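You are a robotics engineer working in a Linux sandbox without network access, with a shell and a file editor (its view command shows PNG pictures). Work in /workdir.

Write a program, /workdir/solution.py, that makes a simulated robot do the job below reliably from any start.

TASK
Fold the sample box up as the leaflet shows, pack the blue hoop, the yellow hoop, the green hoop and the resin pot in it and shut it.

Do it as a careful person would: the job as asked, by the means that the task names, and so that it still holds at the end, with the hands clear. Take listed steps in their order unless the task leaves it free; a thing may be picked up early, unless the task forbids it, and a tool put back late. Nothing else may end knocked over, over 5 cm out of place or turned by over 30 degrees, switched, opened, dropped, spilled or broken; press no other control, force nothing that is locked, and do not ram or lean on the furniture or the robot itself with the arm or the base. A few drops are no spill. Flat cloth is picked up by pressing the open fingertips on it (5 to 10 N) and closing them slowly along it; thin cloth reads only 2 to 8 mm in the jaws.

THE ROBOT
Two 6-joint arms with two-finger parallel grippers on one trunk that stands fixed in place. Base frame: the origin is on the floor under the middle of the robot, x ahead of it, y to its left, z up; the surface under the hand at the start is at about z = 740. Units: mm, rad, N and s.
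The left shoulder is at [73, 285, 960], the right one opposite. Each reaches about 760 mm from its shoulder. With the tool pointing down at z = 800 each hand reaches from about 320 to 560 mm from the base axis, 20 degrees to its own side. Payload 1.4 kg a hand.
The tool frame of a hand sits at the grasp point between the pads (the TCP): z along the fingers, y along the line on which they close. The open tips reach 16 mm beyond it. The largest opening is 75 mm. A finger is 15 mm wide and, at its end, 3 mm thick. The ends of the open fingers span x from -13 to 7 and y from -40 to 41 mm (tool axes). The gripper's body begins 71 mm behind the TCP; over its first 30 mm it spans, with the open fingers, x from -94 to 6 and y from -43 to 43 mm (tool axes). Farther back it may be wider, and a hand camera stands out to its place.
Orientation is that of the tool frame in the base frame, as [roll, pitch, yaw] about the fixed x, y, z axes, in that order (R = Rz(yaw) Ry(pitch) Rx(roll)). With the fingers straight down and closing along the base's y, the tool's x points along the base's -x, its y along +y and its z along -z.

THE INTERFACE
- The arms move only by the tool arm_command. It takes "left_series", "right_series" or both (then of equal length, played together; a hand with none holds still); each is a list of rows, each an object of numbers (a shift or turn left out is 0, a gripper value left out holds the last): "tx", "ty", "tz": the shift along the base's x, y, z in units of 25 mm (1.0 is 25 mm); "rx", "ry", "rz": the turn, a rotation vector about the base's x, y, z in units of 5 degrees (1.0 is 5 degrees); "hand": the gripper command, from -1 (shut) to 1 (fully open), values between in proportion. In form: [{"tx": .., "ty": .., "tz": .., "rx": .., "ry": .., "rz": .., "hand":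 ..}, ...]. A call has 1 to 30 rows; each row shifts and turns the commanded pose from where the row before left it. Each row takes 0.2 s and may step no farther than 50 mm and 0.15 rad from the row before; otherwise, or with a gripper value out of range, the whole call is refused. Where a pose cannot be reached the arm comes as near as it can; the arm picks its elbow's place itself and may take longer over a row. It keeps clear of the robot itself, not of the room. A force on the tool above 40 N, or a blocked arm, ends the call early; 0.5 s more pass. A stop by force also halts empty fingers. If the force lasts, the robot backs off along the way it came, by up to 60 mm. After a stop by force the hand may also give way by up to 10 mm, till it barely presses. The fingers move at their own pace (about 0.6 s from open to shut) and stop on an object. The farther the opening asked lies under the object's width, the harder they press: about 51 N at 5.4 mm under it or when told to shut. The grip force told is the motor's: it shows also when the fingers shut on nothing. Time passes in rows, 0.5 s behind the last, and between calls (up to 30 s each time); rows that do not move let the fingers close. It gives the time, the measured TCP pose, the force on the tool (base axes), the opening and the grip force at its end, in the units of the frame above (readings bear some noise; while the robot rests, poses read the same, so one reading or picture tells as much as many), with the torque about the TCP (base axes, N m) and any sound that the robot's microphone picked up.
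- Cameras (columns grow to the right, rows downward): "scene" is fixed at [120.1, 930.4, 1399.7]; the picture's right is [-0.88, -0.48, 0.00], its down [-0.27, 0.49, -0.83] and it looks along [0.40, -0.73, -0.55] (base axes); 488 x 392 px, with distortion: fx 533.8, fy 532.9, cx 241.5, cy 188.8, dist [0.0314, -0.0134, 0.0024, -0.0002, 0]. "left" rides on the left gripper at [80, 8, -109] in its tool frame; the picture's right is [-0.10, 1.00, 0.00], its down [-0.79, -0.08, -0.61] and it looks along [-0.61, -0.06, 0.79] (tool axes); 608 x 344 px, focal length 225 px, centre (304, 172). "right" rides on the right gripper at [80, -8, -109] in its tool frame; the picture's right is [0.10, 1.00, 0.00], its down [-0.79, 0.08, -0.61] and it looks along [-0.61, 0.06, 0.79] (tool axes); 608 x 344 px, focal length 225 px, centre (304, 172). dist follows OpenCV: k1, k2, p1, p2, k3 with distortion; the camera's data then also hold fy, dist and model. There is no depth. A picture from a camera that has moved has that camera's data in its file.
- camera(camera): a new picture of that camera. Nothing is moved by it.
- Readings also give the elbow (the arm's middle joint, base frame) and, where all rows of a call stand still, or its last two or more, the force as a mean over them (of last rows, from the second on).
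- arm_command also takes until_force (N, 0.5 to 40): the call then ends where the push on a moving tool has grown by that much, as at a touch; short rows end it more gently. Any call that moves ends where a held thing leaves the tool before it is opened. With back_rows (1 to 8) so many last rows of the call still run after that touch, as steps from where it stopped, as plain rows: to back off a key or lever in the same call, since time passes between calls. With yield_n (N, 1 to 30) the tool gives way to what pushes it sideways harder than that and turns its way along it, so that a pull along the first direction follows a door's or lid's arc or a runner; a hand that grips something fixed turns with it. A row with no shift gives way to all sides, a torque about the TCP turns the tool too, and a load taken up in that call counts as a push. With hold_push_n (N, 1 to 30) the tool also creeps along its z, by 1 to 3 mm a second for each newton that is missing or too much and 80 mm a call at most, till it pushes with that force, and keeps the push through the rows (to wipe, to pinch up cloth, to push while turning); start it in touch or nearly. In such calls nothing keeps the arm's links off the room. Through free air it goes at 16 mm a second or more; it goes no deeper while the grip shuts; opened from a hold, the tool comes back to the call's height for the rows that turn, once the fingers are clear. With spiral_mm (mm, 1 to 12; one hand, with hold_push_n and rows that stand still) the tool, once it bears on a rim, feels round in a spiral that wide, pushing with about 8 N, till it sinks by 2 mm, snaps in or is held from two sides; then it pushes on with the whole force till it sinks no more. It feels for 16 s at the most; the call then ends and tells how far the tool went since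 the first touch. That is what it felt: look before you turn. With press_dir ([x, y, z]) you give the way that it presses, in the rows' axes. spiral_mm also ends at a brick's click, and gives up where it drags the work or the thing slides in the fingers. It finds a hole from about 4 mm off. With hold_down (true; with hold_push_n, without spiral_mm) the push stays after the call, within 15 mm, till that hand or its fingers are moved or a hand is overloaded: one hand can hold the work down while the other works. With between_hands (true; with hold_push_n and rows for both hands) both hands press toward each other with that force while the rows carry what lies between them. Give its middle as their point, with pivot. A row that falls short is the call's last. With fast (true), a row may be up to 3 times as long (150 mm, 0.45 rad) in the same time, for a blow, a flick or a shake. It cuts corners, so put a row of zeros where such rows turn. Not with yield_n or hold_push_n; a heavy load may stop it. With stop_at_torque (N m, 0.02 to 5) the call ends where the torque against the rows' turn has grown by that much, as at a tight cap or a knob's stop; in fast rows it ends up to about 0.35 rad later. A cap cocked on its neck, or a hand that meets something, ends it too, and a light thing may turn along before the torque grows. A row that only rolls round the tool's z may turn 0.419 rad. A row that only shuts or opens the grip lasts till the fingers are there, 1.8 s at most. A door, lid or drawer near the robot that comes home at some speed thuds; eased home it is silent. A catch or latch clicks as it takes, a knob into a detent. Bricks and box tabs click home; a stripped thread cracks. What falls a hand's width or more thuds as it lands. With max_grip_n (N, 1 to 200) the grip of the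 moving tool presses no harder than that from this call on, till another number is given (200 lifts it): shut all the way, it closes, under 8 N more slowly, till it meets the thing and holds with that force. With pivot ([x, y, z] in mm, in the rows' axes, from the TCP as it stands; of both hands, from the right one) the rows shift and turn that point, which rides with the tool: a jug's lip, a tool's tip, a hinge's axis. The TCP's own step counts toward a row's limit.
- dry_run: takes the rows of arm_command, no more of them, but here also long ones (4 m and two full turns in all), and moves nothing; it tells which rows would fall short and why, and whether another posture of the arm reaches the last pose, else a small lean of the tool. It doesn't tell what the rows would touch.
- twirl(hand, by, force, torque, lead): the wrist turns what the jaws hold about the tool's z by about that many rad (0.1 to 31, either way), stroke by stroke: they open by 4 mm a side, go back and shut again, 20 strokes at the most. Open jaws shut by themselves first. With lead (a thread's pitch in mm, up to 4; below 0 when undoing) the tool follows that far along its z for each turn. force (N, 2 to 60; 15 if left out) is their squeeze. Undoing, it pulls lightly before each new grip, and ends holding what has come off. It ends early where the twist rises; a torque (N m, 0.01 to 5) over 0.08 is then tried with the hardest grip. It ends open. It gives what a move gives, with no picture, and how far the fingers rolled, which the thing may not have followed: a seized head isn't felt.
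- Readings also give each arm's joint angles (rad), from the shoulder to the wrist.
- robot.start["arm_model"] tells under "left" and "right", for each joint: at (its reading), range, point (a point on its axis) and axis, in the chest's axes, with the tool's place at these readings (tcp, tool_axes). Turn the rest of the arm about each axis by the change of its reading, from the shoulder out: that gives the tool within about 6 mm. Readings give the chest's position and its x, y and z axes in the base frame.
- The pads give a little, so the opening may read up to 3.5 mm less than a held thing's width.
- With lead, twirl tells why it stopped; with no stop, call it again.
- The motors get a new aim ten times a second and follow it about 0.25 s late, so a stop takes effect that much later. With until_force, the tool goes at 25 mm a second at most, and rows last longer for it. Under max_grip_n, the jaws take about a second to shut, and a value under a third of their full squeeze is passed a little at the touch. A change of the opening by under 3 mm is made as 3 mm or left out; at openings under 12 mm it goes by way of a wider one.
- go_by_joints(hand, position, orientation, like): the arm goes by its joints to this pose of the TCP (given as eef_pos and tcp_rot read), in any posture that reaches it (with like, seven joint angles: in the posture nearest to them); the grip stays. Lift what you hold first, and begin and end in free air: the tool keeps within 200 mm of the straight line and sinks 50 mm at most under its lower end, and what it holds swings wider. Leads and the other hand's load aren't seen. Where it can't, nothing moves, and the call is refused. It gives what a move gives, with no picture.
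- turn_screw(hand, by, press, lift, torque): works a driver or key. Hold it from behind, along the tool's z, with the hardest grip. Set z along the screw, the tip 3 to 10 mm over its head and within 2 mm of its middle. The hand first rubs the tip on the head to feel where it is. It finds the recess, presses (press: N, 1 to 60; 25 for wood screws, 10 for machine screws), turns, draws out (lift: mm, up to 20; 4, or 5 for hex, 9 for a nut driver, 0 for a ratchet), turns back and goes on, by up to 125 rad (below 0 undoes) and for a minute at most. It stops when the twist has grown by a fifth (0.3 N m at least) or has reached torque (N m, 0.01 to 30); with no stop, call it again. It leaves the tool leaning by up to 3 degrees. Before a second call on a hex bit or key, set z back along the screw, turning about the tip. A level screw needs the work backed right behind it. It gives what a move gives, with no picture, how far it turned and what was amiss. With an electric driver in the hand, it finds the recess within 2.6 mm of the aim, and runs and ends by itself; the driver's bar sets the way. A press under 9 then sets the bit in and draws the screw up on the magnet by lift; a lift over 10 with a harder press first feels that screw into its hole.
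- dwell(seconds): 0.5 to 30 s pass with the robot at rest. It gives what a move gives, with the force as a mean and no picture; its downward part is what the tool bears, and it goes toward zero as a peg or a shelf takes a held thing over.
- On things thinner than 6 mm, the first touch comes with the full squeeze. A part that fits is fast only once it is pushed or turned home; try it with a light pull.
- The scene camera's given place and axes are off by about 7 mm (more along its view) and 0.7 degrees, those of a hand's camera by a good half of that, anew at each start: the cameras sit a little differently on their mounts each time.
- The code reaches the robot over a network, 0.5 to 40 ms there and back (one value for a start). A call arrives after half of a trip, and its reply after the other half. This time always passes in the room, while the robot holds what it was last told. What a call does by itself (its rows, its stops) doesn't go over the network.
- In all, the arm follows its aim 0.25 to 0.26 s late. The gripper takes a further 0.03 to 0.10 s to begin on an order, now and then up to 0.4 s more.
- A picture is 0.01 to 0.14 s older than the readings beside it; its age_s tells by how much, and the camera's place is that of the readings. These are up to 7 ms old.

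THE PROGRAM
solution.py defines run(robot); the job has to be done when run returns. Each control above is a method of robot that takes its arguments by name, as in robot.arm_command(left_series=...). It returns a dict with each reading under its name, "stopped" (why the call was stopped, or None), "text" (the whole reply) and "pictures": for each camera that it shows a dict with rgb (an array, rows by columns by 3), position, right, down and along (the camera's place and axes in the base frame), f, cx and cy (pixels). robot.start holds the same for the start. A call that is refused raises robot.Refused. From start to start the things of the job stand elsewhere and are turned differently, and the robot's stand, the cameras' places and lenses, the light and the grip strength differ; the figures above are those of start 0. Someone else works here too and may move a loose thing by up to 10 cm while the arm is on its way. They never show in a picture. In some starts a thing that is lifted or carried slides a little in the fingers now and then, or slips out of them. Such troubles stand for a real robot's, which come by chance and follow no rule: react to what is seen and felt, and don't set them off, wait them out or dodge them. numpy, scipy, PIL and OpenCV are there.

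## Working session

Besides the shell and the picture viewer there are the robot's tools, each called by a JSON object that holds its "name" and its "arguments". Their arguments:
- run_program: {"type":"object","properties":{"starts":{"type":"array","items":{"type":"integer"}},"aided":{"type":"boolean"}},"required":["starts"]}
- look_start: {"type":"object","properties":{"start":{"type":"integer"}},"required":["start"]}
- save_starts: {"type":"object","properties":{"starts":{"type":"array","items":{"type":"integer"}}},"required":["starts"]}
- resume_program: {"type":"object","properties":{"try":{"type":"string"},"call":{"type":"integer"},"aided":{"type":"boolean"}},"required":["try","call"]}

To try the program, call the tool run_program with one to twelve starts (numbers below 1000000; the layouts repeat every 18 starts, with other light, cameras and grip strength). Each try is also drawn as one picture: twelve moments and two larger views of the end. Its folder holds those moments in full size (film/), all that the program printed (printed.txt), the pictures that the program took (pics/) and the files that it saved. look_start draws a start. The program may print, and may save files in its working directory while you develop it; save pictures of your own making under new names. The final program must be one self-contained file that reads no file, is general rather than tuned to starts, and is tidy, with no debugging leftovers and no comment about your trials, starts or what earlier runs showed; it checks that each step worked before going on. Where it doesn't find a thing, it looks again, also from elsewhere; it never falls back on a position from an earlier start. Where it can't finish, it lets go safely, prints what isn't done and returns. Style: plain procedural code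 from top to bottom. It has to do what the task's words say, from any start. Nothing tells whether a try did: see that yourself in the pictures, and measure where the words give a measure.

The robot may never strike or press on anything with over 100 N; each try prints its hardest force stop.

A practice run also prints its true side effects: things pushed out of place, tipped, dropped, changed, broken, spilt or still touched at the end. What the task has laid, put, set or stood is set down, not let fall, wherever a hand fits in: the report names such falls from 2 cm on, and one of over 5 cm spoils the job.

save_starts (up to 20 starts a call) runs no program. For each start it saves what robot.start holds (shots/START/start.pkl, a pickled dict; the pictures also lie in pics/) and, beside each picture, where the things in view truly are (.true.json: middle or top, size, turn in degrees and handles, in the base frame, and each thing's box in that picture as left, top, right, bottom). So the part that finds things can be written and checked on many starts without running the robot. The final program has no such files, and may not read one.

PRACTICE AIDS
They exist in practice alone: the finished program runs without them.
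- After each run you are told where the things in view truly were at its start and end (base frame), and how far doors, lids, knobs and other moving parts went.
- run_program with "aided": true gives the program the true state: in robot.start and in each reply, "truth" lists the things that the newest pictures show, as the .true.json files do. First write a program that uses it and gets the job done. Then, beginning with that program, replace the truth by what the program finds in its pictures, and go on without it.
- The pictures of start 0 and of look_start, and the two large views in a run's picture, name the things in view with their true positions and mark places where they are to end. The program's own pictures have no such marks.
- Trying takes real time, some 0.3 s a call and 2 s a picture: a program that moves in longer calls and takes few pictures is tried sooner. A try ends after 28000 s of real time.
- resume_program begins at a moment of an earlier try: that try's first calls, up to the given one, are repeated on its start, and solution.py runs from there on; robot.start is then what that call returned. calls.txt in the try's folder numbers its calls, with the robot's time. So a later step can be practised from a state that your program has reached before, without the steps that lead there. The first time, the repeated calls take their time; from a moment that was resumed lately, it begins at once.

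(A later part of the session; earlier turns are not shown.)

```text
truly, at the start (base frame, mm): sample box middle [360.0, 105.0, 741.0], turned -127.0 degrees; blue hoop middle [384.0, -147.0, 758.0], turned -128.0 degrees; sample box inside top [362.0, 104.0, 743.0], turned -127.0 degrees; yellow hoop middle [335.0, -210.0, 758.0], turned -128.0 degrees; green hoop middle [450.0, -198.0, 758.0], turned -128.0 degrees; resin pot middle [401.0, -261.0, 759.0], turned -128.0 degrees; sample board middle [393.0, -204.0, 744.0], turned -128.0 degrees; sample box right front ear middle [218.0, 74.0, 741.0], turned to -0.0 degrees (shut 90.0, open 0.0); sample box right side middle [294.0, 17.0, 741.0], turned to 0.0 degrees (shut 90.0, open 0.0); sample box front wall middle [286.0, 162.0, 741.0], turned to -0.0 degrees (shut 90.0, open 0.0); sample box wall top middle [264.0, 178.0, 741.0], turned to -0.0 degrees (shut 90.0, open 0.0); sample box inner wall middle [242.0, 194.0, 741.0], turned to 0.0 degrees (shut 90.0, open 0.0); sample box right back ear middle [368.0, -39.0, 741.0], turned to 0.0 degrees (shut 90.0, open 0.0); sample box back wall middle [435.0, 49.0, 741.0], turned to -0.0 degrees (shut 90.0, open 0.0); sample box right lid wing middle [447.0, -85.0, 741.0], turned to 0.0 degrees (shut 90.0, open 0.0); sample box left front ear middle [351.0, 251.0, 741.0], turned to -0.0 degrees (shut 90.0, open 0.0)
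truly, at the end (base frame, mm): sample board middle [393.0, -208.0, 744.0], turned -128.0 degrees; sample box wall top middle [357.0, -82.0, 790.0], turned to 79.2 degrees (shut 90.0, open 0.0); sample box front wall middle [357.0, -85.0, 766.0], turned to 89.5 degrees (shut 90.0, open 0.0); sample box inner wall middle [357.0, -78.0, 767.0], turned to 99.8 degrees (shut 90.0, open 0.0); sample box lid flap middle [357.0, -74.0, 767.0], turned to 85.9 degrees (shut 90.0, open 0.0); sample box back wall middle [355.0, 54.0, 766.0], turned to 87.5 degrees (shut 90.0, open 0.0); sample box lid middle [356.0, -9.0, 788.0], turned to 93.8 degrees (shut 90.0, open 0.0); sample box left side middle [269.0, -17.0, 766.0], turned to 89.8 degrees (shut 90.0, open 0.0); sample box left lid wing middle [275.0, -13.0, 770.0], turned to 93.4 degrees (shut 90.0, open 0.0); sample box right side middle [443.0, -15.0, 766.0], turned to 89.4 degrees (shut 90.0, open 0.0); sample box leaflet middle [683.0, 542.0, 873.0], turned -90.0 degrees
truly, parts that move: sample box right front ear turns from 90 (shut) to 0 (open) degrees: -0 at the start, -33.7 to 169.6 on the way, 89.6 at the end; sample box right side turns from 90 (shut) to 0 (open) degrees: 0 at the start, 0 to 149.4 on the way, 89.4 at the end; sample box front wall turns from 90 (shut) to 0 (open) degrees: -0 at the start, -0.1 to 91.3 on the way, 89.5 at the end; sample box wall top turns from 90 (shut) to 0 (open) degrees: -0 at the start, -0 to 79.4 on the way, 79.2 at the end; sample box inner wall turns from 90 (shut) to 0 (open) degrees: 0 at the start, -0.2 to 120.4 on the way, 99.8 at the end; sample box right back ear turns from 90 (shut) to 0 (open) degrees: 0 at the start, -33.8 to 171.5 on the way, 89.4 at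 the end; sample box back wall turns from 90 (shut) to 0 (open) degrees: -0 at the start, -0.7 to 90.5 on the way, 87.5 at the end; sample box right lid wing turns from 90 (shut) to 0 (open) degrees: 0 at the start, 0 to 172 on the way, 92.1 at the end

start 1824: the program ran to its end; ended at 1410 s after 787 calls; force stops 1, the hardest at 42 N; side effects: none; picture: runs/098_start1824/film.png
truly, at the start (base frame, mm): sample box middle [259.0, 192.0, 741.0], turned -86.0 degrees; blue hoop middle [388.0, -142.0, 758.0], turned 95.0 degrees; sample box inside top [260.0, 192.0, 743.0], turned -86.0 degrees; yellow hoop middle [381.0, -62.0, 758.0], turned 95.0 degrees; green hoop middle [304.0, -149.0, 758.0], turned 95.0 degrees; resin pot middle [297.0, -69.0, 759.0], turned 95.0 degrees; sample board middle [343.0, -105.0, 744.0], turned 95.0 degrees; sample box back wall middle [352.0, 198.0, 741.0], turned to -0.0 degrees (shut 90.0, open 0.0); sample box right side middle [266.0, 81.0, 741.0], turned to 0.0 degrees (shut 90.0, open 0.0); sample box right back ear middle [358.0, 88.0, 741.0], turned to 0.0 degrees (shut 90.0, open 0.0); sample box front wall middle [165.0, 185.0, 741.0], turned to -0.0 degrees (shut 90.0, open 0.0); sample box right front ear middle [171.0, 75.0, 741.0], turned to -0.0 degrees (shut 90.0, open 0.0); sample box lid middle [439.0, 204.0, 741.0], turned to -0.0 degrees (shut 90.0, open 0.0); sample box right lid wing middle [449.0, 104.0, 741.0], turned to 0.0 degrees (shut 90.0, open 0.0); sample box left side middle [251.0, 302.0, 741.0], turned to 0.0 degrees (shut 90.0, open 0.0); sample box left back ear middle [344.0, 308.0, 741.0], turned to 0.0 degrees (shut 90.0, open 0.0)
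truly, at the end (base frame, mm): sample box back wall middle [363.0, 138.0, 766.0], turned to 87.5 degrees (shut 90.0, open 0.0); sample board middle [343.0, -107.0, 744.0], turned 94.0 degrees; sample box lid middle [364.0, 75.0, 788.0], turned to 93.8 degrees (shut 90.0, open 0.0); sample box left lid wing middle [282.0, 72.0, 770.0], turned to 89.1 degrees (shut 90.0, open 0.0); sample box left side middle [277.0, 67.0, 766.0], turned to 89.4 degrees (shut 90.0, open 0.0); sample box right side middle [451.0, 68.0, 766.0], turned to 89.4 degrees (shut 90.0, open 0.0); sample box wall top middle [364.0, 2.0, 790.0], turned to 81.6 degrees (shut 90.0, open 0.0); sample box inner wall middle [364.0, 6.0, 767.0], turned to 97.4 degrees (shut 90.0, open 0.0); sample box front wall middle [364.0, -2.0, 766.0], turned to 89.5 degrees (shut 90.0, open 0.0); sample box leaflet middle [582.0, 578.0, 873.0], turned -95.0 degrees
truly, parts that move: sample box back wall turns from 90 (shut) to 0 (open) degrees: -0 at the start, -0.6 to 90.5 on the way, 87.5 at the end; sample box right side turns from 90 (shut) to 0 (open) degrees: 0 at the start, 0 to 151.6 on the way, 89.4 at the end; sample box right back ear turns from 90 (shut) to 0 (open) degrees: 0 at the start, -41.6 to 171 on the way, 89.4 at the end; sample box front wall turns from 90 (shut) to 0 (open) degrees: -0 at the start, -0.1 to 91.5 on the way, 89.5 at the end; sample box right front ear turns from 90 (shut) to 0 (open) degrees: -0 at the start, -41.6 to 170.2 on the way, 89.6 at the end; sample box lid turns from 90 (shut) to 0 (open) degrees: -0 at the start, -0.1 to 93.8 on the way, 93.8 at the end; sample box right lid wing turns from 90 (shut) to 0 (open) degrees: 0 at the start, 0 to 172 on the way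, 90.4 at the end; sample box left side turns from 90 (shut) to 0 (open) degrees: 0 at the start, 0 to 151.7 on the way, 89.4 at the end

start 1826: the program ran to its end; ended at 2613 s after 1366 calls; force stops 0; side effects: none; picture: runs/098_start1826/film.png
truly, at the start (base frame, mm): sample box middle [473.0, 239.0, 741.0], turned -90.0 degrees; blue hoop middle [511.0, -202.0, 758.0], turned 17.0 degrees; sample box inside top [475.0, 239.0, 743.0], turned -90.0 degrees; yellow hoop middle [587.0, -178.0, 758.0], turned 17.0 degrees; green hoop middle [486.0, -122.0, 758.0], turned 17.0 degrees; resin pot middle [562.0, -98.0, 759.0], turned 17.0 degrees; sample box wall top middle [352.0, 238.0, 741.0], turned to -0.0 degrees (shut 90.0, open 0.0); sample box right front ear middle [378.0, 128.0, 741.0], turned to -0.0 degrees (shut 90.0, open 0.0); sample box inner wall middle [325.0, 238.0, 741.0], turned to 0.0 degrees (shut 90.0, open 0.0); sample box front wall middle [380.0, 238.0, 741.0], turned to -0.0 degrees (shut 90.0, open 0.0); sample box right side middle [473.0, 128.0, 741.0], turned to 0.0 degrees (shut 90.0, open 0.0); sample box left front ear middle [378.0, 349.0, 741.0], turned to -0.0 degrees (shut 90.0, open 0.0); sample box left side middle [472.0, 349.0, 741.0], turned to 0.0 degrees (shut 90.0, open 0.0); sample box right back ear middle [566.0, 128.0, 741.0], turned to 0.0 degrees (shut 90.0, open 0.0); sample box back wall middle [566.0, 239.0, 741.0], turned to -0.0 degrees (shut 90.0, open 0.0); sample box left back ear middle [565.0, 349.0, 741.0], turned to 0.0 degrees (shut 90.0, open 0.0)
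truly, at the end (base frame, mm): sample box middle [368.0, -9.0, 741.0], turned -11.0 degrees; blue hoop middle [308.0, 21.0, 753.0], turned 122.0 degrees; sample box inside top [368.0, -7.0, 743.0], turned -11.0 degrees; yellow hoop middle [440.0, 1.0, 753.0], turned -151.0 degrees; green hoop middle [368.0, 47.0, 753.0], turned -163.0 degrees; resin pot middle [418.0, 28.0, 754.0], turned 56.0 degrees; sample box lid flap middle [403.0, 173.0, 863.0], turned to 77.1 degrees (shut 90.0, open 0.0); sample box left lid wing middle [314.0, 149.0, 811.0], turned to 86.8 degrees (shut 90.0, open 0.0); sample box lid middle [397.0, 145.0, 798.0], turned to 44.0 degrees (shut 90.0, open 0.0); sample box right lid wing middle [480.0, 117.0, 811.0], turned to 77.5 degrees (shut 90.0, open 0.0); sample box wall top middle [355.0, -74.0, 789.0], turned to 90.9 degrees (shut 90.0, open 0.0); sample box left back ear middle [322.0, 70.0, 765.0], turned to 84.4 degrees (shut 90.0, open 0.0); sample box front wall middle [355.0, -77.0, 766.0], turned to 89.4 degrees (shut 90.0, open 0.0); sample box left front ear middle [299.0, -63.0, 765.0], turned to 89.6 degrees (shut 90.0, open 0.0); sample box back wall middle [385.0, 83.0, 745.0], turned to 7.2 degrees (shut 90.0, open 0.0); sample box inner wall middle [356.0, -70.0, 766.0], turned to 88.2 degrees (shut 90.0, open 0.0)
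truly, parts that move: sample box wall top turns from 90 (shut) to 0 (open) degrees: -0 at the start, -0 to 97 on the way, 90.9 at the end; sample box right front ear turns from 90 (shut) to 0 (open) degrees: -0 at the start, -77 to 171.3 on the way, 89.6 at the end; sample box inner wall turns from 90 (shut) to 0 (open) degrees: 0 at the start, -0.7 to 105.6 on the way, 88.2 at the end; sample box front wall turns from 90 (shut) to 0 (open) degrees: -0 at the start, -0.8 to 90.9 on the way, 89.4 at the end; sample box right side turns from 90 (shut) to 0 (open) degrees: 0 at the start, 0 to 161.2 on the way, 89.4 at the end; sample box left front ear turns from 90 (shut) to 0 (open) degrees: -0 at the start, -45.9 to 169 on the way, 89.6 at the end; sample box left side turns from 90 (shut) to 0 (open) degrees: 0 at the start, 0 to 152.8 on the way, 90.6 at the end; sample box right back ear turns from 90 (shut) to 0 (open) degrees: 0 at the start, -76.9 to 172 on the way, 88 at the end
Not done: shutting the lid; the lid does not stay shut.

start 1827: the program ran to its end; ended at 1290 s after 713 calls; force stops 0; side effects: none; picture: runs/098_start1827/film.png
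truly, at the start (base frame, mm): sample box middle [417.0, 118.0, 741.0], turned -96.0 degrees; blue hoop middle [447.0, -202.0, 758.0], turned 12.0 degrees; sample box inside top [418.0, 118.0, 743.0], turned -96.0 degrees; yellow hoop middle [526.0, -185.0, 758.0], turned 12.0 degrees; green hoop middle [430.0, -120.0, 758.0], turned 12.0 degrees; resin pot middle [508.0, -103.0, 759.0], turned 12.0 degrees; sample box front wall middle [324.0, 128.0, 741.0], turned to -0.0 degrees (shut 90.0, open 0.0); sample box wall top middle [297.0, 131.0, 741.0], turned to -0.0 degrees (shut 90.0, open 0.0); sample box inner wall middle [270.0, 134.0, 741.0], turned to -0.0 degrees (shut 90.0, open 0.0); sample box right front ear middle [310.0, 18.0, 741.0], turned to -0.0 degrees (shut 90.0, open 0.0); sample box right side middle [405.0, 8.0, 741.0], turned to 0.0 degrees (shut 90.0, open 0.0); sample board middle [478.0, -152.0, 744.0], turned 12.0 degrees; sample box left front ear middle [334.0, 238.0, 741.0], turned to -0.0 degrees (shut 90.0, open 0.0); sample box left side middle [429.0, 228.0, 741.0], turned to 0.0 degrees (shut 90.0, open 0.0); sample box back wall middle [509.0, 108.0, 741.0], turned to -0.0 degrees (shut 90.0, open 0.0); sample box right back ear middle [497.0, -2.0, 741.0], turned to 0.0 degrees (shut 90.0, open 0.0)
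truly, at the end (base frame, mm): sample box wall top middle [354.0, -66.0, 790.0], turned to 83.9 degrees (shut 90.0, open 0.0); sample box front wall middle [354.0, -69.0, 766.0], turned to 89.4 degrees (shut 90.0, open 0.0); sample board middle [478.0, -152.0, 744.0], turned 12.0 degrees; sample box inner wall middle [354.0, -62.0, 767.0], turned to 95.2 degrees (shut 90.0, open 0.0); sample box lid flap middle [354.0, -58.0, 769.0], turned to 86.6 degrees (shut 90.0, open 0.0); sample box back wall middle [350.0, 70.0, 766.0], turned to 87.4 degrees (shut 90.0, open 0.0); sample box lid middle [352.0, 7.0, 789.0], turned to 93.0 degrees (shut 90.0, open 0.0); sample box left side middle [265.0, -2.0, 766.0], turned to 89.3 degrees (shut 90.0, open 0.0); sample box left lid wing middle [271.0, 2.0, 771.0], turned to 93.8 degrees (shut 90.0, open 0.0); sample box right side middle [439.0, 2.0, 766.0], turned to 89.7 degrees (shut 90.0, open 0.0)
truly, parts that move: sample box front wall turns from 90 (shut) to 0 (open) degrees: -0 at the start, -0.1 to 91.8 on the way, 89.4 at the end; sample box wall top turns from 90 (shut) to 0 (open) degrees: -0 at the start, -0 to 84.4 on the way, 83.9 at the end; sample box inner wall turns from 90 (shut) to 0 (open) degrees: -0 at the start, -0.1 to 123.2 on the way, 95.2 at the end; sample box right front ear turns from 90 (shut) to 0 (open) degrees: -0 at the start, -74.9 to 169.2 on the way, 89.6 at the end; sample box right side turns from 90 (shut) to 0 (open) degrees: 0 at the start, 0 to 160.8 on the way, 89.7 at the end; sample box left front ear turns from 90 (shut) to 0 (open) degrees: -0 at the start, -72.6 to 171.6 on the way, 89.6 at the end; sample box left side turns from 90 (shut) to 0 (open) degrees: 0 at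 the start, 0 to 160.5 on the way, 89.3 at the end; sample box back wall turns from 90 (shut) to 0 (open) degrees: -0 at the start, -0.7 to 90.5 on the way, 87.4 at the end

start 1828: the program ran to its end; ended at 1216 s after 678 calls; force stops 0; side effects: none; picture: runs/098_start1828/film.png
truly, at the start (base frame, mm): sample box middle [343.0, 108.0, 741.0], turned -93.0 degrees; blue hoop middle [388.0, -216.0, 758.0], turned 99.0 degrees; sample box inside top [345.0, 107.0, 743.0], turned -93.0 degrees; yellow hoop middle [375.0, -137.0, 758.0], turned 99.0 degrees; green hoop middle [305.0, -229.0, 758.0], turned 99.0 degrees; resin pot middle [292.0, -150.0, 759.0], turned 99.0 degrees; sample board middle [340.0, -183.0, 744.0], turned 99.0 degrees; sample box right side middle [337.0, -3.0, 741.0], turned to 0.0 degrees (shut 90.0, open 0.0); sample box front wall middle [250.0, 113.0, 741.0], turned to -0.0 degrees (shut 90.0, open 0.0); sample box wall top middle [223.0, 114.0, 741.0], turned to -0.0 degrees (shut 90.0, open 0.0); sample box right front ear middle [242.0, 3.0, 741.0], turned to -0.0 degrees (shut 90.0, open 0.0); sample box back wall middle [436.0, 102.0, 741.0], turned to -0.0 degrees (shut 90.0, open 0.0); sample box inner wall middle [196.0, 116.0, 741.0], turned to 0.0 degrees (shut 90.0, open 0.0); sample box right back ear middle [429.0, -8.0, 741.0], turned to 0.0 degrees (shut 90.0, open 0.0); sample box left side middle [349.0, 218.0, 741.0], turned to 0.0 degrees (shut 90.0, open 0.0); sample box left front ear middle [255.0, 223.0, 741.0], turned to -0.0 degrees (shut 90.0, open 0.0)
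truly, at the end (base frame, mm): sample box inside top [352.0, -15.0, 743.0], turned 1.0 degrees; sample board middle [340.0, -183.0, 744.0], turned 99.0 degrees; sample box wall top middle [353.0, -83.0, 790.0], turned to 83.4 degrees (shut 90.0, open 0.0); sample box front wall middle [353.0, -86.0, 766.0], turned to 89.4 degrees (shut 90.0, open 0.0); sample box inner wall middle [353.0, -79.0, 767.0], turned to 95.7 degrees (shut 90.0, open 0.0); sample box lid flap middle [353.0, -74.0, 766.0], turned to 85.5 degrees (shut 90.0, open 0.0); sample box back wall middle [351.0, 54.0, 766.0], turned to 87.5 degrees (shut 90.0, open 0.0); sample box lid middle [352.0, -9.0, 788.0], turned to 94.2 degrees (shut 90.0, open 0.0); sample box left side middle [265.0, -18.0, 766.0], turned to 89.7 degrees (shut 90.0, open 0.0); sample box left lid wing middle [270.0, -14.0, 770.0], turned to 91.6 degrees (shut 90.0, open 0.0); sample box right side middle [439.0, -15.0, 766.0], turned to 89.8 degrees (shut 90.0, open 0.0); sample box leaflet middle [612.0, 532.0, 873.0], turned -90.0 degrees
truly, parts that move: sample box right side turns from 90 (shut) to 0 (open) degrees: 0 at the start, 0 to 153.1 on the way, 89.8 at the end; sample box front wall turns from 90 (shut) to 0 (open) degrees: -0 at the start, -0.1 to 91.1 on the way, 89.4 at the end; sample box wall top turns from 90 (shut) to 0 (open) degrees: -0 at the start, -0 to 83.5 on the way, 83.4 at the end; sample box right front ear turns from 90 (shut) to 0 (open) degrees: -0 at the start, -46.7 to 168.7 on the way, 89.6 at the end; sample box back wall turns from 90 (shut) to 0 (open) degrees: -0 at the start, -0.6 to 90.5 on the way, 87.5 at the end; sample box inner wall turns from 90 (shut) to 0 (open) degrees: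 0 at the start, -0.2 to 120.7 on the way, 95.7 at the end; sample box right back ear turns from 90 (shut) to 0 (open) degrees: 0 at the start, -46.6 to 170.9 on the way, 89.4 at the end; sample box left side turns from 90 (shut) to 0 (open) degrees: 0 at the start, 0 to 158.6 on the way, 89.7 at the end

start 1830: the program ran to its end; ended at 1289 s after 718 calls; force stops 1, the hardest at 41 N; side effects: none; picture: runs/098_start1830/film.png
truly, at the start (base frame, mm): sample box middle [316.0, 181.0, 741.0], turned -77.0 degrees; blue hoop middle [313.0, -209.0, 758.0], turned 30.0 degrees; sample box inside top [318.0, 182.0, 743.0], turned -77.0 degrees; yellow hoop middle [382.0, -168.0, 758.0], turned 30.0 degrees; green hoop middle [271.0, -136.0, 758.0], turned 30.0 degrees; resin pot middle [340.0, -96.0, 759.0], turned 30.0 degrees; sample board middle [327.0, -152.0, 744.0], turned 30.0 degrees; sample box right side middle [341.0, 73.0, 741.0], turned to 0.0 degrees (shut 90.0, open 0.0); sample box front wall middle [225.0, 160.0, 741.0], turned to -0.0 degrees (shut 90.0, open 0.0); sample box right front ear middle [248.0, 52.0, 741.0], turned to -0.0 degrees (shut 90.0, open 0.0); sample box wall top middle [199.0, 154.0, 741.0], turned to -0.0 degrees (shut 90.0, open 0.0); sample box back wall middle [407.0, 202.0, 741.0], turned to -0.0 degrees (shut 90.0, open 0.0); sample box right back ear middle [431.0, 94.0, 741.0], turned to 0.0 degrees (shut 90.0, open 0.0); sample box inner wall middle [172.0, 148.0, 741.0], turned to -0.0 degrees (shut 90.0, open 0.0); sample box left side middle [291.0, 289.0, 741.0], turned to 0.0 degrees (shut 90.0, open 0.0); sample box left front ear middle [199.0, 268.0, 741.0], turned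 to -0.0 degrees (shut 90.0, open 0.0)
truly, at the end (base frame, mm): sample board middle [327.0, -157.0, 744.0], turned 29.0 degrees; sample box back wall middle [341.0, 101.0, 766.0], turned to 87.5 degrees (shut 90.0, open 0.0); sample box lid middle [347.0, 38.0, 788.0], turned to 94.0 degrees (shut 90.0, open 0.0); sample box wall top middle [354.0, -34.0, 790.0], turned to 90.2 degrees (shut 90.0, open 0.0); sample box front wall middle [354.0, -38.0, 766.0], turned to 89.4 degrees (shut 90.0, open 0.0); sample box left lid wing middle [267.0, 28.0, 770.0], turned to 95.2 degrees (shut 90.0, open 0.0); sample box inner wall middle [353.0, -31.0, 766.0], turned to 88.9 degrees (shut 90.0, open 0.0); sample box lid flap middle [353.0, -26.0, 766.0], turned to 85.6 degrees (shut 90.0, open 0.0); sample box left side middle [261.0, 23.0, 766.0], turned to 89.4 degrees (shut 90.0, open 0.0); sample box right side middle [434.0, 40.0, 766.0], turned to 89.4 degrees (shut 90.0, open 0.0); sample box leaflet middle [623.0, 580.0, 873.0], turned -88.0 degrees
truly, parts that move: sample box right side turns from 90 (shut) to 0 (open) degrees: 0 at the start, 0 to 152.5 on the way, 89.4 at the end; sample box front wall turns from 90 (shut) to 0 (open) degrees: -0 at the start, -0.1 to 90.9 on the way, 89.4 at the end; sample box right front ear turns from 90 (shut) to 0 (open) degrees: -0 at the start, -45 to 172 on the way, 89.6 at the end; sample box wall top turns from 90 (shut) to 0 (open) degrees: -0 at the start, -0 to 93.8 on the way, 90.2 at the end; sample box back wall turns from 90 (shut) to 0 (open) degrees: -0 at the start, -0.7 to 90.5 on the way, 87.5 at the end; sample box right back ear turns from 90 (shut) to 0 (open) degrees: 0 at the start, -44.9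 to 168.9 on the way, 89.5 at the end; sample box inner wall turns from 90 (shut) to 0 (open) degrees: -0 at the start, -1.3 to 108.2 on the way, 88.9 at the end; sample box left side turns from 90 (shut) to 0 (open) degrees: 0 at the start, 0 to 153.5 on the way, 89.4 at the end

start 1831: the program ran to its end; ended at 1324 s after 733 calls; force stops 0; side effects: none; picture: runs/098_start1831/film.png
truly, at the start (base frame, mm): sample box middle [451.0, 137.0, 741.0], turned -83.0 degrees; blue hoop middle [343.0, -93.0, 758.0], turned -68.0 degrees; sample box inside top [453.0, 138.0, 743.0], turned -83.0 degrees; yellow hoop middle [373.0, -167.0, 758.0], turned -68.0 degrees; green hoop middle [421.0, -61.0, 758.0], turned -68.0 degrees; resin pot middle [451.0, -136.0, 759.0], turned -68.0 degrees; sample box inner wall middle [305.0, 119.0, 741.0], turned to 0.0 degrees (shut 90.0, open 0.0); sample box wall top middle [331.0, 122.0, 741.0], turned to -0.0 degrees (shut 90.0, open 0.0); sample box front wall middle [359.0, 126.0, 741.0], turned to -0.0 degrees (shut 90.0, open 0.0); sample box left front ear middle [343.0, 235.0, 741.0], turned to -0.0 degrees (shut 90.0, open 0.0); sample box right front ear middle [371.0, 16.0, 741.0], turned to -0.0 degrees (shut 90.0, open 0.0); sample board middle [397.0, -114.0, 744.0], turned -68.0 degrees; sample box left side middle [437.0, 247.0, 741.0], turned to 0.0 degrees (shut 90.0, open 0.0); sample box right side middle [465.0, 28.0, 741.0], turned to 0.0 degrees (shut 90.0, open 0.0); sample box back wall middle [544.0, 149.0, 741.0], turned to -0.0 degrees (shut 90.0, open 0.0); sample box left back ear middle [529.0, 258.0, 741.0], turned to 0.0 degrees (shut 90.0, open 0.0)
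truly, at the end (base frame, mm): sample box inside top [360.0, 73.0, 743.0], turned 5.0 degrees; sample box back wall middle [354.0, 141.0, 766.0], turned to 87.5 degrees (shut 90.0, open 0.0); sample board middle [397.0, -117.0, 744.0], turned -69.0 degrees; sample box lid middle [359.0, 78.0, 787.0], turned to 94.4 degrees (shut 90.0, open 0.0); sample box left lid wing middle [279.0, 69.0, 769.0], turned to 93.2 degrees (shut 90.0, open 0.0); sample box left side middle [274.0, 64.0, 766.0], turned to 89.5 degrees (shut 90.0, open 0.0); sample box right side middle [446.0, 78.0, 766.0], turned to 89.5 degrees (shut 90.0, open 0.0); sample box wall top middle [366.0, 5.0, 790.0], turned to 87.1 degrees (shut 90.0, open 0.0); sample box front wall middle [366.0, 2.0, 766.0], turned to 89.4 degrees (shut 90.0, open 0.0); sample box inner wall middle [365.0, 9.0, 766.0], turned to 92.0 degrees (shut 90.0, open 0.0)
truly, parts that move: sample box inner wall turns from 90 (shut) to 0 (open) degrees: 0 at the start, -0.8 to 110.7 on the way, 92 at the end; sample box wall top turns from 90 (shut) to 0 (open) degrees: -0 at the start, -0 to 97.1 on the way, 87.1 at the end; sample box front wall turns from 90 (shut) to 0 (open) degrees: -0 at the start, -0.1 to 90.9 on the way, 89.4 at the end; sample box left front ear turns from 90 (shut) to 0 (open) degrees: -0 at the start, -71.8 to 168.5 on the way, 89.6 at the end; sample box right front ear turns from 90 (shut) to 0 (open) degrees: -0 at the start, -76.1 to 172 on the way, 89.6 at the end; sample box left side turns from 90 (shut) to 0 (open) degrees: 0 at the start, 0 to 160.3 on the way, 89.5 at the end; sample box right side turns from 90 (shut) to 0 (open) degrees: 0 at the start, 0 to 161 on the way, 89.5 at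 the end; sample box back wall turns from 90 (shut) to 0 (open) degrees: -0 at the start, -0.6 to 90.5 on the way, 87.5 at the end

start 1832: the program ran to its end; ended at 1420 s after 809 calls; force stops 1, the hardest at 49 N; side effects: none; picture: runs/098_start1832/film.png
truly, at the start (base frame, mm): sample box middle [459.0, 78.0, 741.0], turned -92.0 degrees; blue hoop middle [335.0, -201.0, 758.0], turned -43.0 degrees; sample box inside top [461.0, 78.0, 743.0], turned -92.0 degrees; yellow hoop middle [394.0, -255.0, 758.0], turned -43.0 degrees; green hoop middle [392.0, -139.0, 758.0], turned -43.0 degrees; resin pot middle [451.0, -194.0, 759.0], turned -43.0 degrees; sample box wall top middle [339.0, 81.0, 741.0], turned to -0.0 degrees (shut 90.0, open 0.0); sample box inner wall middle [312.0, 82.0, 741.0], turned to 0.0 degrees (shut 90.0, open 0.0); sample box front wall middle [366.0, 81.0, 741.0], turned to -0.0 degrees (shut 90.0, open 0.0); sample box left front ear middle [368.0, 191.0, 741.0], turned to -0.0 degrees (shut 90.0, open 0.0); sample box right front ear middle [362.0, -30.0, 741.0], turned to -0.0 degrees (shut 90.0, open 0.0); sample box left side middle [462.0, 189.0, 741.0], turned to 0.0 degrees (shut 90.0, open 0.0); sample box right side middle [456.0, -33.0, 741.0], turned to 0.0 degrees (shut 90.0, open 0.0); sample board middle [393.0, -197.0, 744.0], turned -43.0 degrees; sample box back wall middle [553.0, 76.0, 741.0], turned to -0.0 degrees (shut 90.0, open 0.0); sample box left back ear middle [555.0, 186.0, 741.0], turned to 0.0 degrees (shut 90.0, open 0.0)
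truly, at the end (base frame, mm): sample box inside top [381.0, -3.0, 743.0], turned 2.0 degrees; sample board middle [393.0, -197.0, 744.0], turned -43.0 degrees; sample box wall top middle [383.0, -71.0, 790.0], turned to 83.1 degrees (shut 90.0, open 0.0); sample box front wall middle [383.0, -74.0, 766.0], turned to 89.4 degrees (shut 90.0, open 0.0); sample box inner wall middle [383.0, -67.0, 767.0], turned to 96.0 degrees (shut 90.0, open 0.0); sample box lid flap middle [383.0, -63.0, 769.0], turned to 86.7 degrees (shut 90.0, open 0.0); sample box back wall middle [380.0, 65.0, 766.0], turned to 87.4 degrees (shut 90.0, open 0.0); sample box left side middle [295.0, -7.0, 766.0], turned to 89.4 degrees (shut 90.0, open 0.0); sample box left lid wing middle [300.0, -3.0, 771.0], turned to 91.7 degrees (shut 90.0, open 0.0); sample box lid middle [381.0, 2.0, 789.0], turned to 92.9 degrees (shut 90.0, open 0.0); sample box right side middle [468.0, -3.0, 766.0], turned to 89.2 degrees (shut 90.0, open 0.0)
truly, parts that move: sample box wall top turns from 90 (shut) to 0 (open) degrees: -0 at the start, -0 to 83.2 on the way, 83.1 at the end; sample box inner wall turns from 90 (shut) to 0 (open) degrees: 0 at the start, -1.1 to 120.6 on the way, 96 at the end; sample box front wall turns from 90 (shut) to 0 (open) degrees: -0 at the start, -0.1 to 91.4 on the way, 89.4 at the end; sample box left front ear turns from 90 (shut) to 0 (open) degrees: -0 at the start, -46.4 to 170.9 on the way, 89.6 at the end; sample box right front ear turns from 90 (shut) to 0 (open) degrees: -0 at the start, -40.4 to 169.9 on the way, 89.6 at the end; sample box left side turns from 90 (shut) to 0 (open) degrees: 0 at the start, 0 to 152.9 on the way, 89.4 at the end; sample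 box right side turns from 90 (shut) to 0 (open) degrees: 0 at the start, 0 to 151.2 on the way, 89.2 at the end; sample box back wall turns from 90 (shut) to 0 (open) degrees: -0 at the start, -0.8 to 90.5 on the way, 87.4 at the end

start 1834: the program ran to its end; ended at 1253 s after 692 calls; force stops 0; side effects: none; picture: runs/098_start1834/film.png
truly, at the start (base frame, mm): sample box middle [495.0, 138.0, 741.0], turned -81.0 degrees; blue hoop middle [473.0, -126.0, 758.0], turned -116.0 degrees; sample box inside top [497.0, 138.0, 743.0], turned -81.0 degrees; yellow hoop middle [438.0, -198.0, 758.0], turned -116.0 degrees; green hoop middle [548.0, -163.0, 758.0], turned -116.0 degrees; resin pot middle [513.0, -235.0, 759.0], turned -116.0 degrees; sample box inner wall middle [349.0, 114.0, 741.0], turned to 0.0 degrees (shut 90.0, open 0.0); sample box wall top middle [376.0, 118.0, 741.0], turned to -0.0 degrees (shut 90.0, open 0.0); sample box front wall middle [403.0, 123.0, 741.0], turned to -0.0 degrees (shut 90.0, open 0.0); sample box left front ear middle [384.0, 232.0, 741.0], turned to -0.0 degrees (shut 90.0, open 0.0); sample box right front ear middle [419.0, 13.0, 741.0], turned to -0.0 degrees (shut 90.0, open 0.0); sample box left side middle [478.0, 247.0, 741.0], turned to 0.0 degrees (shut 90.0, open 0.0); sample box right side middle [513.0, 28.0, 741.0], turned to 0.0 degrees (shut 90.0, open 0.0); sample box back wall middle [587.0, 152.0, 741.0], turned to -0.0 degrees (shut 90.0, open 0.0); sample box left back ear middle [569.0, 261.0, 741.0], turned to 0.0 degrees (shut 90.0, open 0.0); sample box right back ear middle [604.0, 43.0, 741.0], turned to 0.0 degrees (shut 90.0, open 0.0)
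truly, at the end (base frame, mm): sample board middle [493.0, -181.0, 744.0], turned -116.0 degrees; sample box back wall middle [413.0, 82.0, 766.0], turned to 87.4 degrees (shut 90.0, open 0.0); sample box wall top middle [414.0, -55.0, 790.0], turned to 85.1 degrees (shut 90.0, open 0.0); sample box front wall middle [414.0, -58.0, 766.0], turned to 89.4 degrees (shut 90.0, open 0.0); sample box inner wall middle [414.0, -51.0, 766.0], turned to 94.0 degrees (shut 90.0, open 0.0); sample box lid flap middle [414.0, -46.0, 769.0], turned to 86.7 degrees (shut 90.0, open 0.0); sample box left lid wing middle [333.0, 15.0, 771.0], turned to 93.4 degrees (shut 90.0, open 0.0); sample box lid middle [414.0, 19.0, 789.0], turned to 92.9 degrees (shut 90.0, open 0.0); sample box left side middle [327.0, 10.0, 766.0], turned to 89.6 degrees (shut 90.0, open 0.0); sample box right side middle [500.0, 12.0, 766.0], turned to 89.3 degrees (shut 90.0, open 0.0)
truly, parts that move: sample box inner wall turns from 90 (shut) to 0 (open) degrees: 0 at the start, 0 to 109.2 on the way, 94 at the end; sample box wall top turns from 90 (shut) to 0 (open) degrees: -0 at the start, -0 to 97.3 on the way, 85.1 at the end; sample box front wall turns from 90 (shut) to 0 (open) degrees: -0 at the start, -0.1 to 91.2 on the way, 89.4 at the end; sample box left front ear turns from 90 (shut) to 0 (open) degrees: -0 at the start, -59.9 to 171.4 on the way, 89.6 at the end; sample box right front ear turns from 90 (shut) to 0 (open) degrees: -0 at the start, -34.8 to 169 on the way, 89.6 at the end; sample box left side turns from 90 (shut) to 0 (open) degrees: 0 at the start, 0 to 156.6 on the way, 89.6 at the end; sample box right side turns from 90 (shut) to 0 (open) degrees: 0 at the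 start, 0 to 151 on the way, 89.3 at the end; sample box back wall turns from 90 (shut) to 0 (open) degrees: -0 at the start, -0.7 to 90.5 on the way, 87.4 at the end
```

```bash
cd /workdir; md5sum solution.py; python - <<'P'
import glob,cv2,numpy as np,re
A=[];B=[]
for d in sorted(glob.glob('runs/098_start*')):
    r=sorted(glob.glob(d+'/pics/*right*.png')+glob.glob(d+'/pics/*right*.jpg'),key=lambda f:int(re.findall(r'\d+',f.split('/')[-1])[0]))
    l=sorted(glob.glob(d+'/pics/*left*.png')+glob.glob(d+'/pics/*left*.jpg'),key=lambda f:int(re.findall(r'\d+',f.split('/')[-1])[0]))
    print(d,len(r),len(l),r[-1].split('/')[-1],l[-1].split('/')[-1])
    for L,f in ((A,r[-1]),(B,l[-1])):
        im=cv2.imread(f)[:240,84:524].copy(); cv2.putText(im,d[-4:],(4,18),0,.6,(0,0,255),2); L.append(im)
for n,L in (('packed',A),('shut',B)):
    cv2.imwrite(f'v/{n}.png',np.vstack([np.hstack(L[i:i+3]) for i in range(0,12,3)]))
P
cat runs/098_start*/printed.txt | cut -c1-200 | grep -v "^truly" | head -30; grep -il "slip\|slid" runs/098_start*/*.txt
```

```text
627de3f6585726cf7f928386b52b9230  solution.py
runs/098_start1819 40 46 732_right.png 779_left.png
runs/098_start1820 38 54 782_right.png 827_left.png
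runs/098_start1822 37 44 685_right.png 731_left.png
runs/098_start1823 37 45 685_right.png 732_left.png
runs/098_start1824 38 56 802_right.png 848_left.png
runs/098_start1826 60 78 1398_right.png 1439_left.png
runs/098_start1827 38 48 725_right.png 770_left.png
runs/098_start1828 40 45 689_right.png 735_left.png
runs/098_start1830 38 47 732_right.png 777_left.png
runs/098_start1831 39 48 746_right.png 792_left.png
runs/098_start1832 41 55 824_right.png 870_left.png
runs/098_start1834 40 45 705_right.png 750_left.png
Not done: shutting the lid; the lid does not stay shut.
```

View /workdir/v/packed.png

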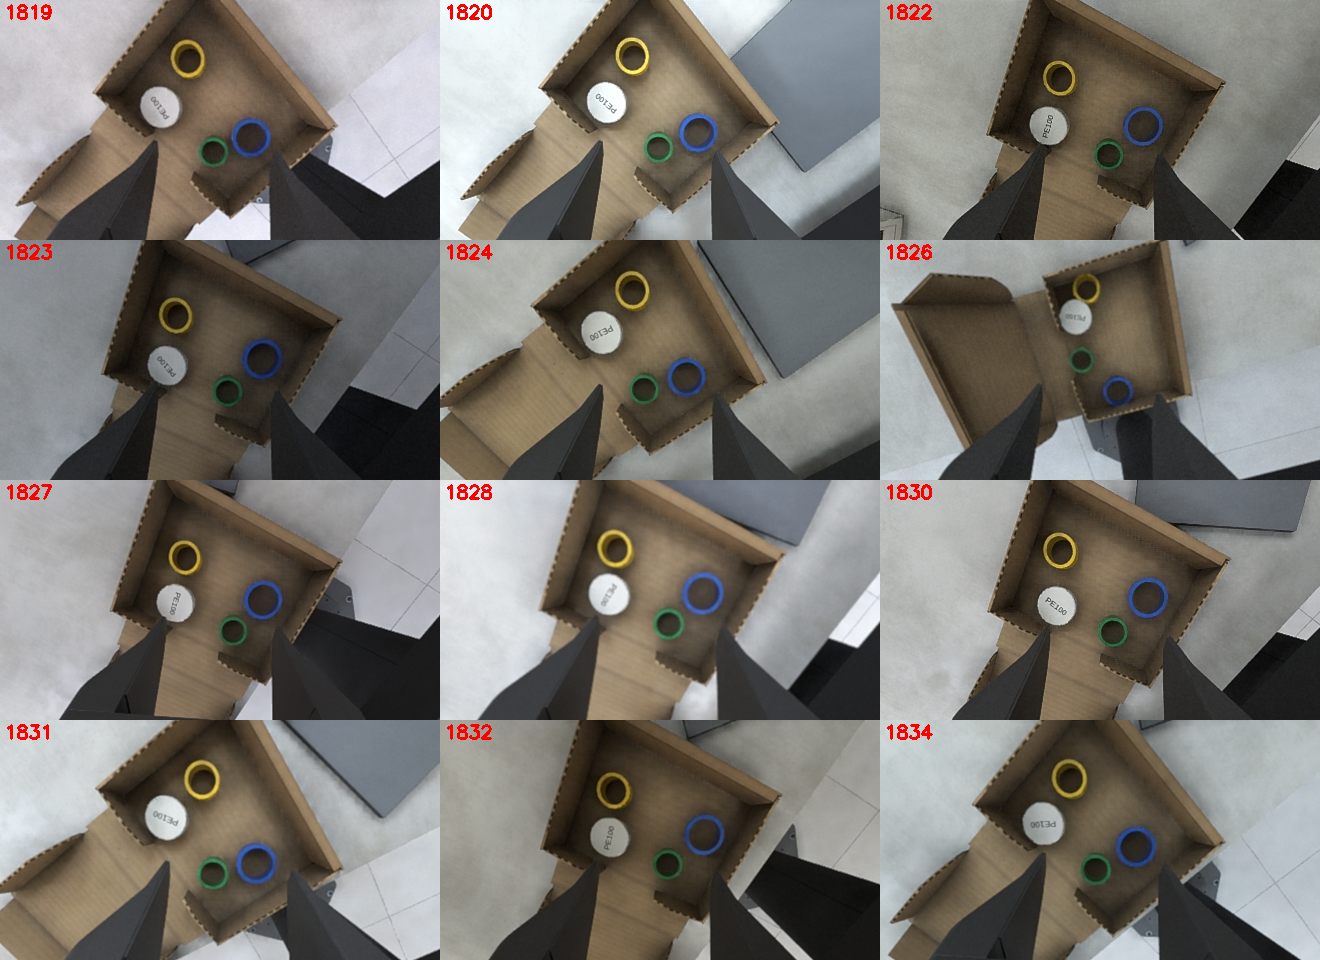

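View /workdir/v/shut.png

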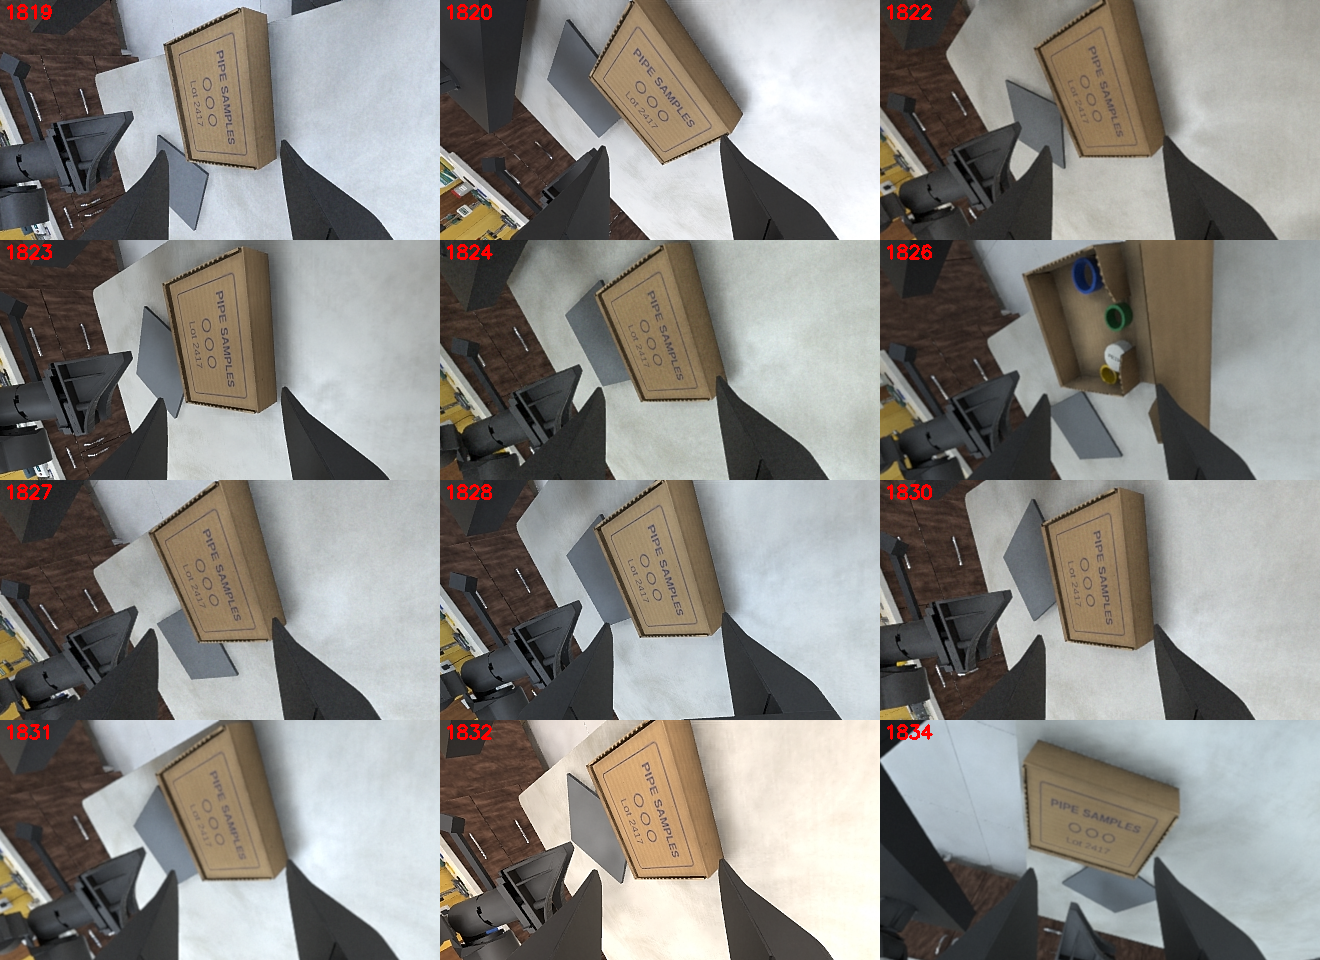

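View /workdir/runs/098_start1826/film.png

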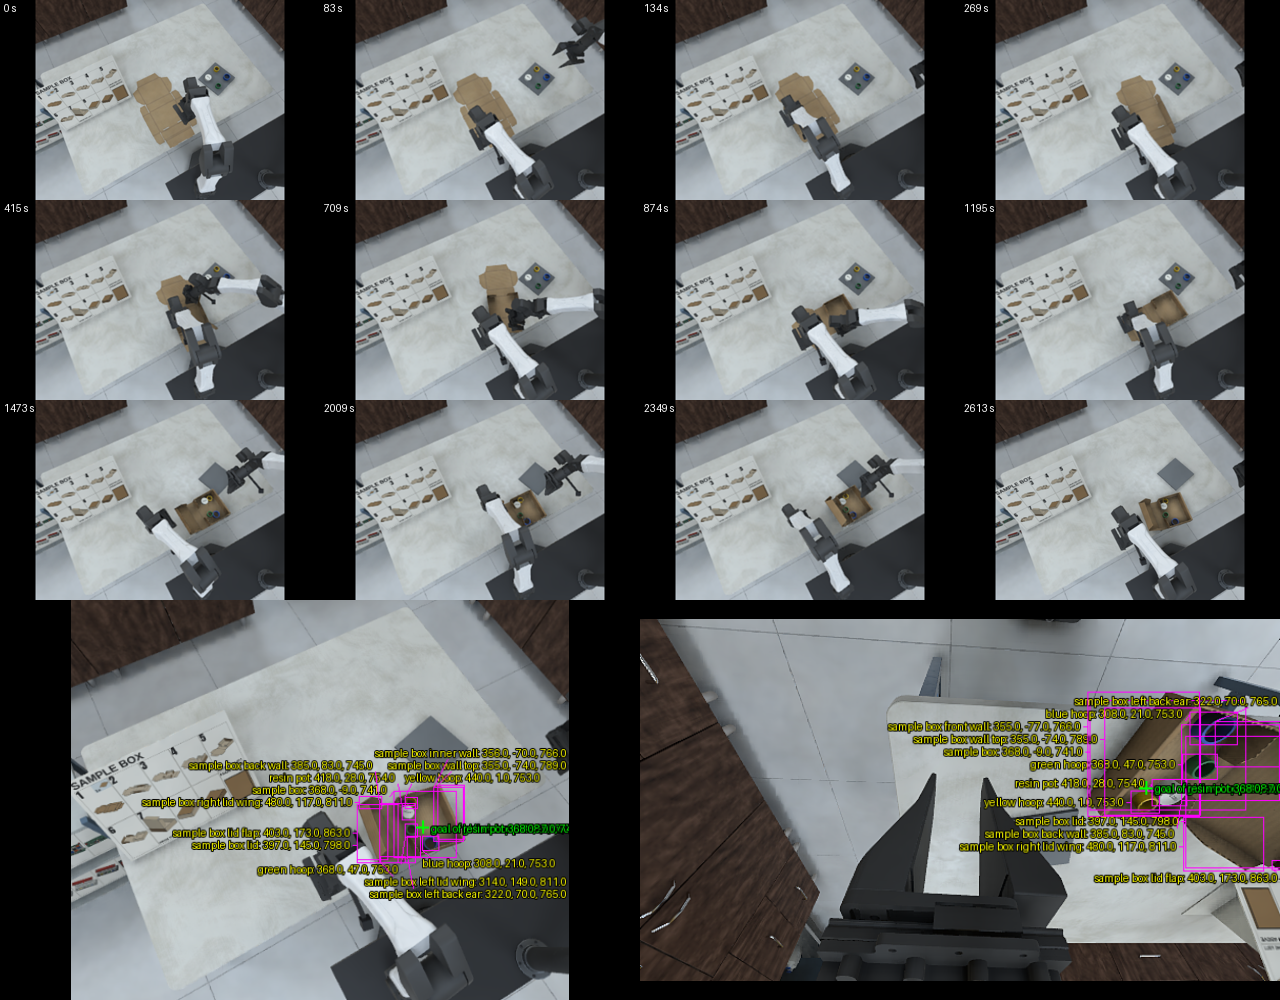

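```bash
cd /workdir; python - <<'P'
import glob,cv2,numpy as np,re
num=lambda f:int(re.findall(r'\d+',f.split('/')[-1])[0])
fs=sorted(glob.glob('runs/098_start1826/pics/*.png'),key=num)
fs=[f for f in fs if 820<num(f)][:9]
T=[]
for f in fs:
    im=cv2.resize(cv2.imread(f),(440,249)); cv2.putText(im,f.split('/')[-1],(4,18),0,.6,(0,0,255),2); T.append(im)
for s in (1819,1824,1831):
    im=cv2.imread(f'runs/098_start{s}/film.png')[620:980,640:]; im=cv2.resize(im,(440,249)); cv2.putText(im,str(s),(4,18),0,.6,(0,0,255),2); T.append(im)
cv2.imwrite('v/a.png',np.vstack([np.hstack(T[i:i+3]) for i in range(0,12,3)]))
P
cmp box.py solution.py && grep -nE "open\(|pickle|truth|#.*(start|trial|run )" solution.py | head
```

```text
(no output)
```

View /workdir/v/a.png

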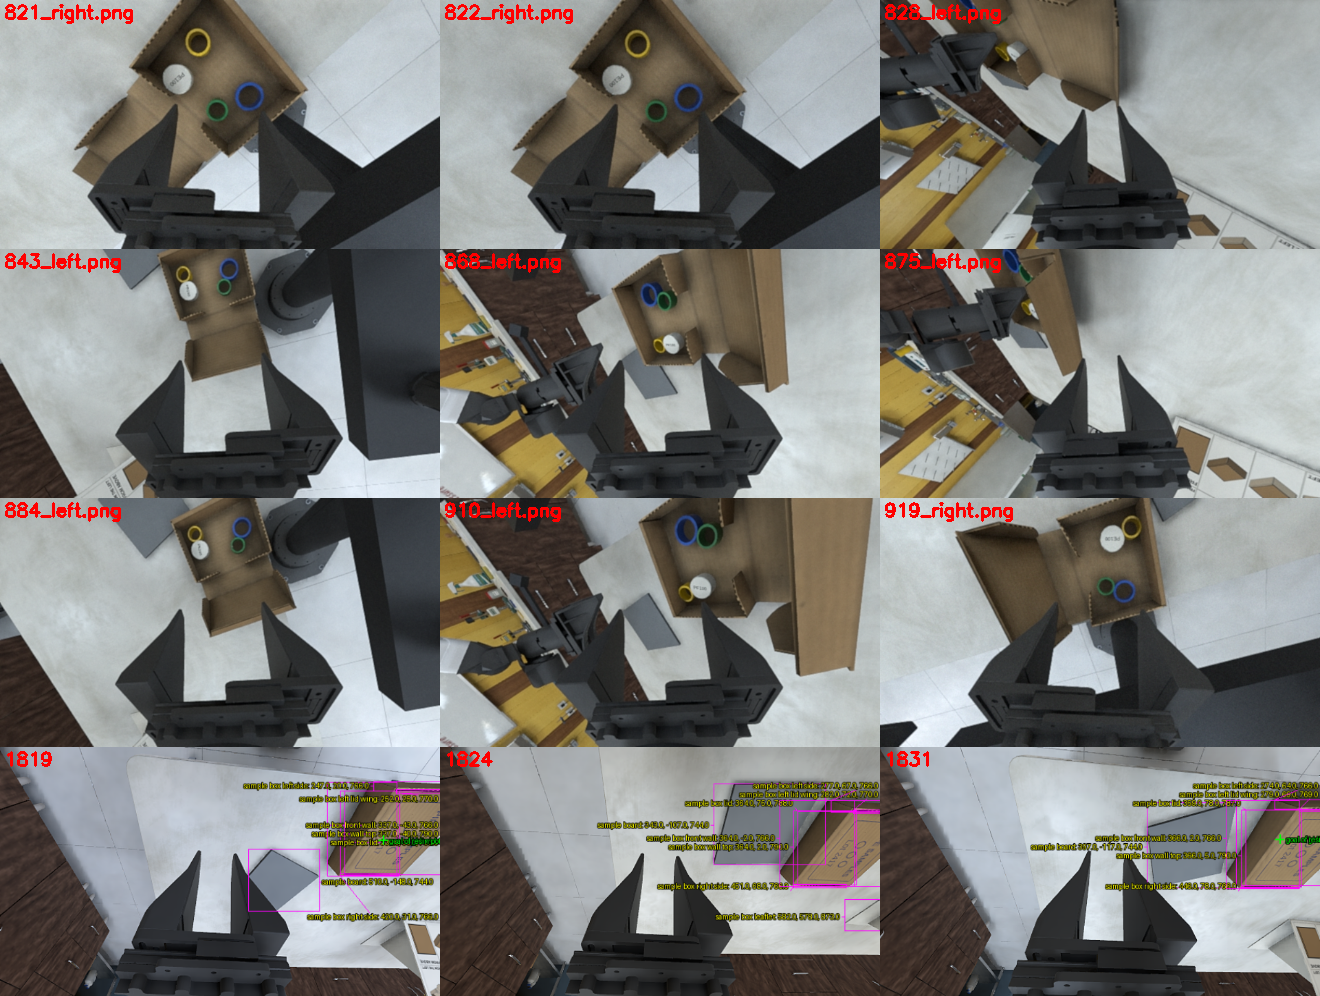

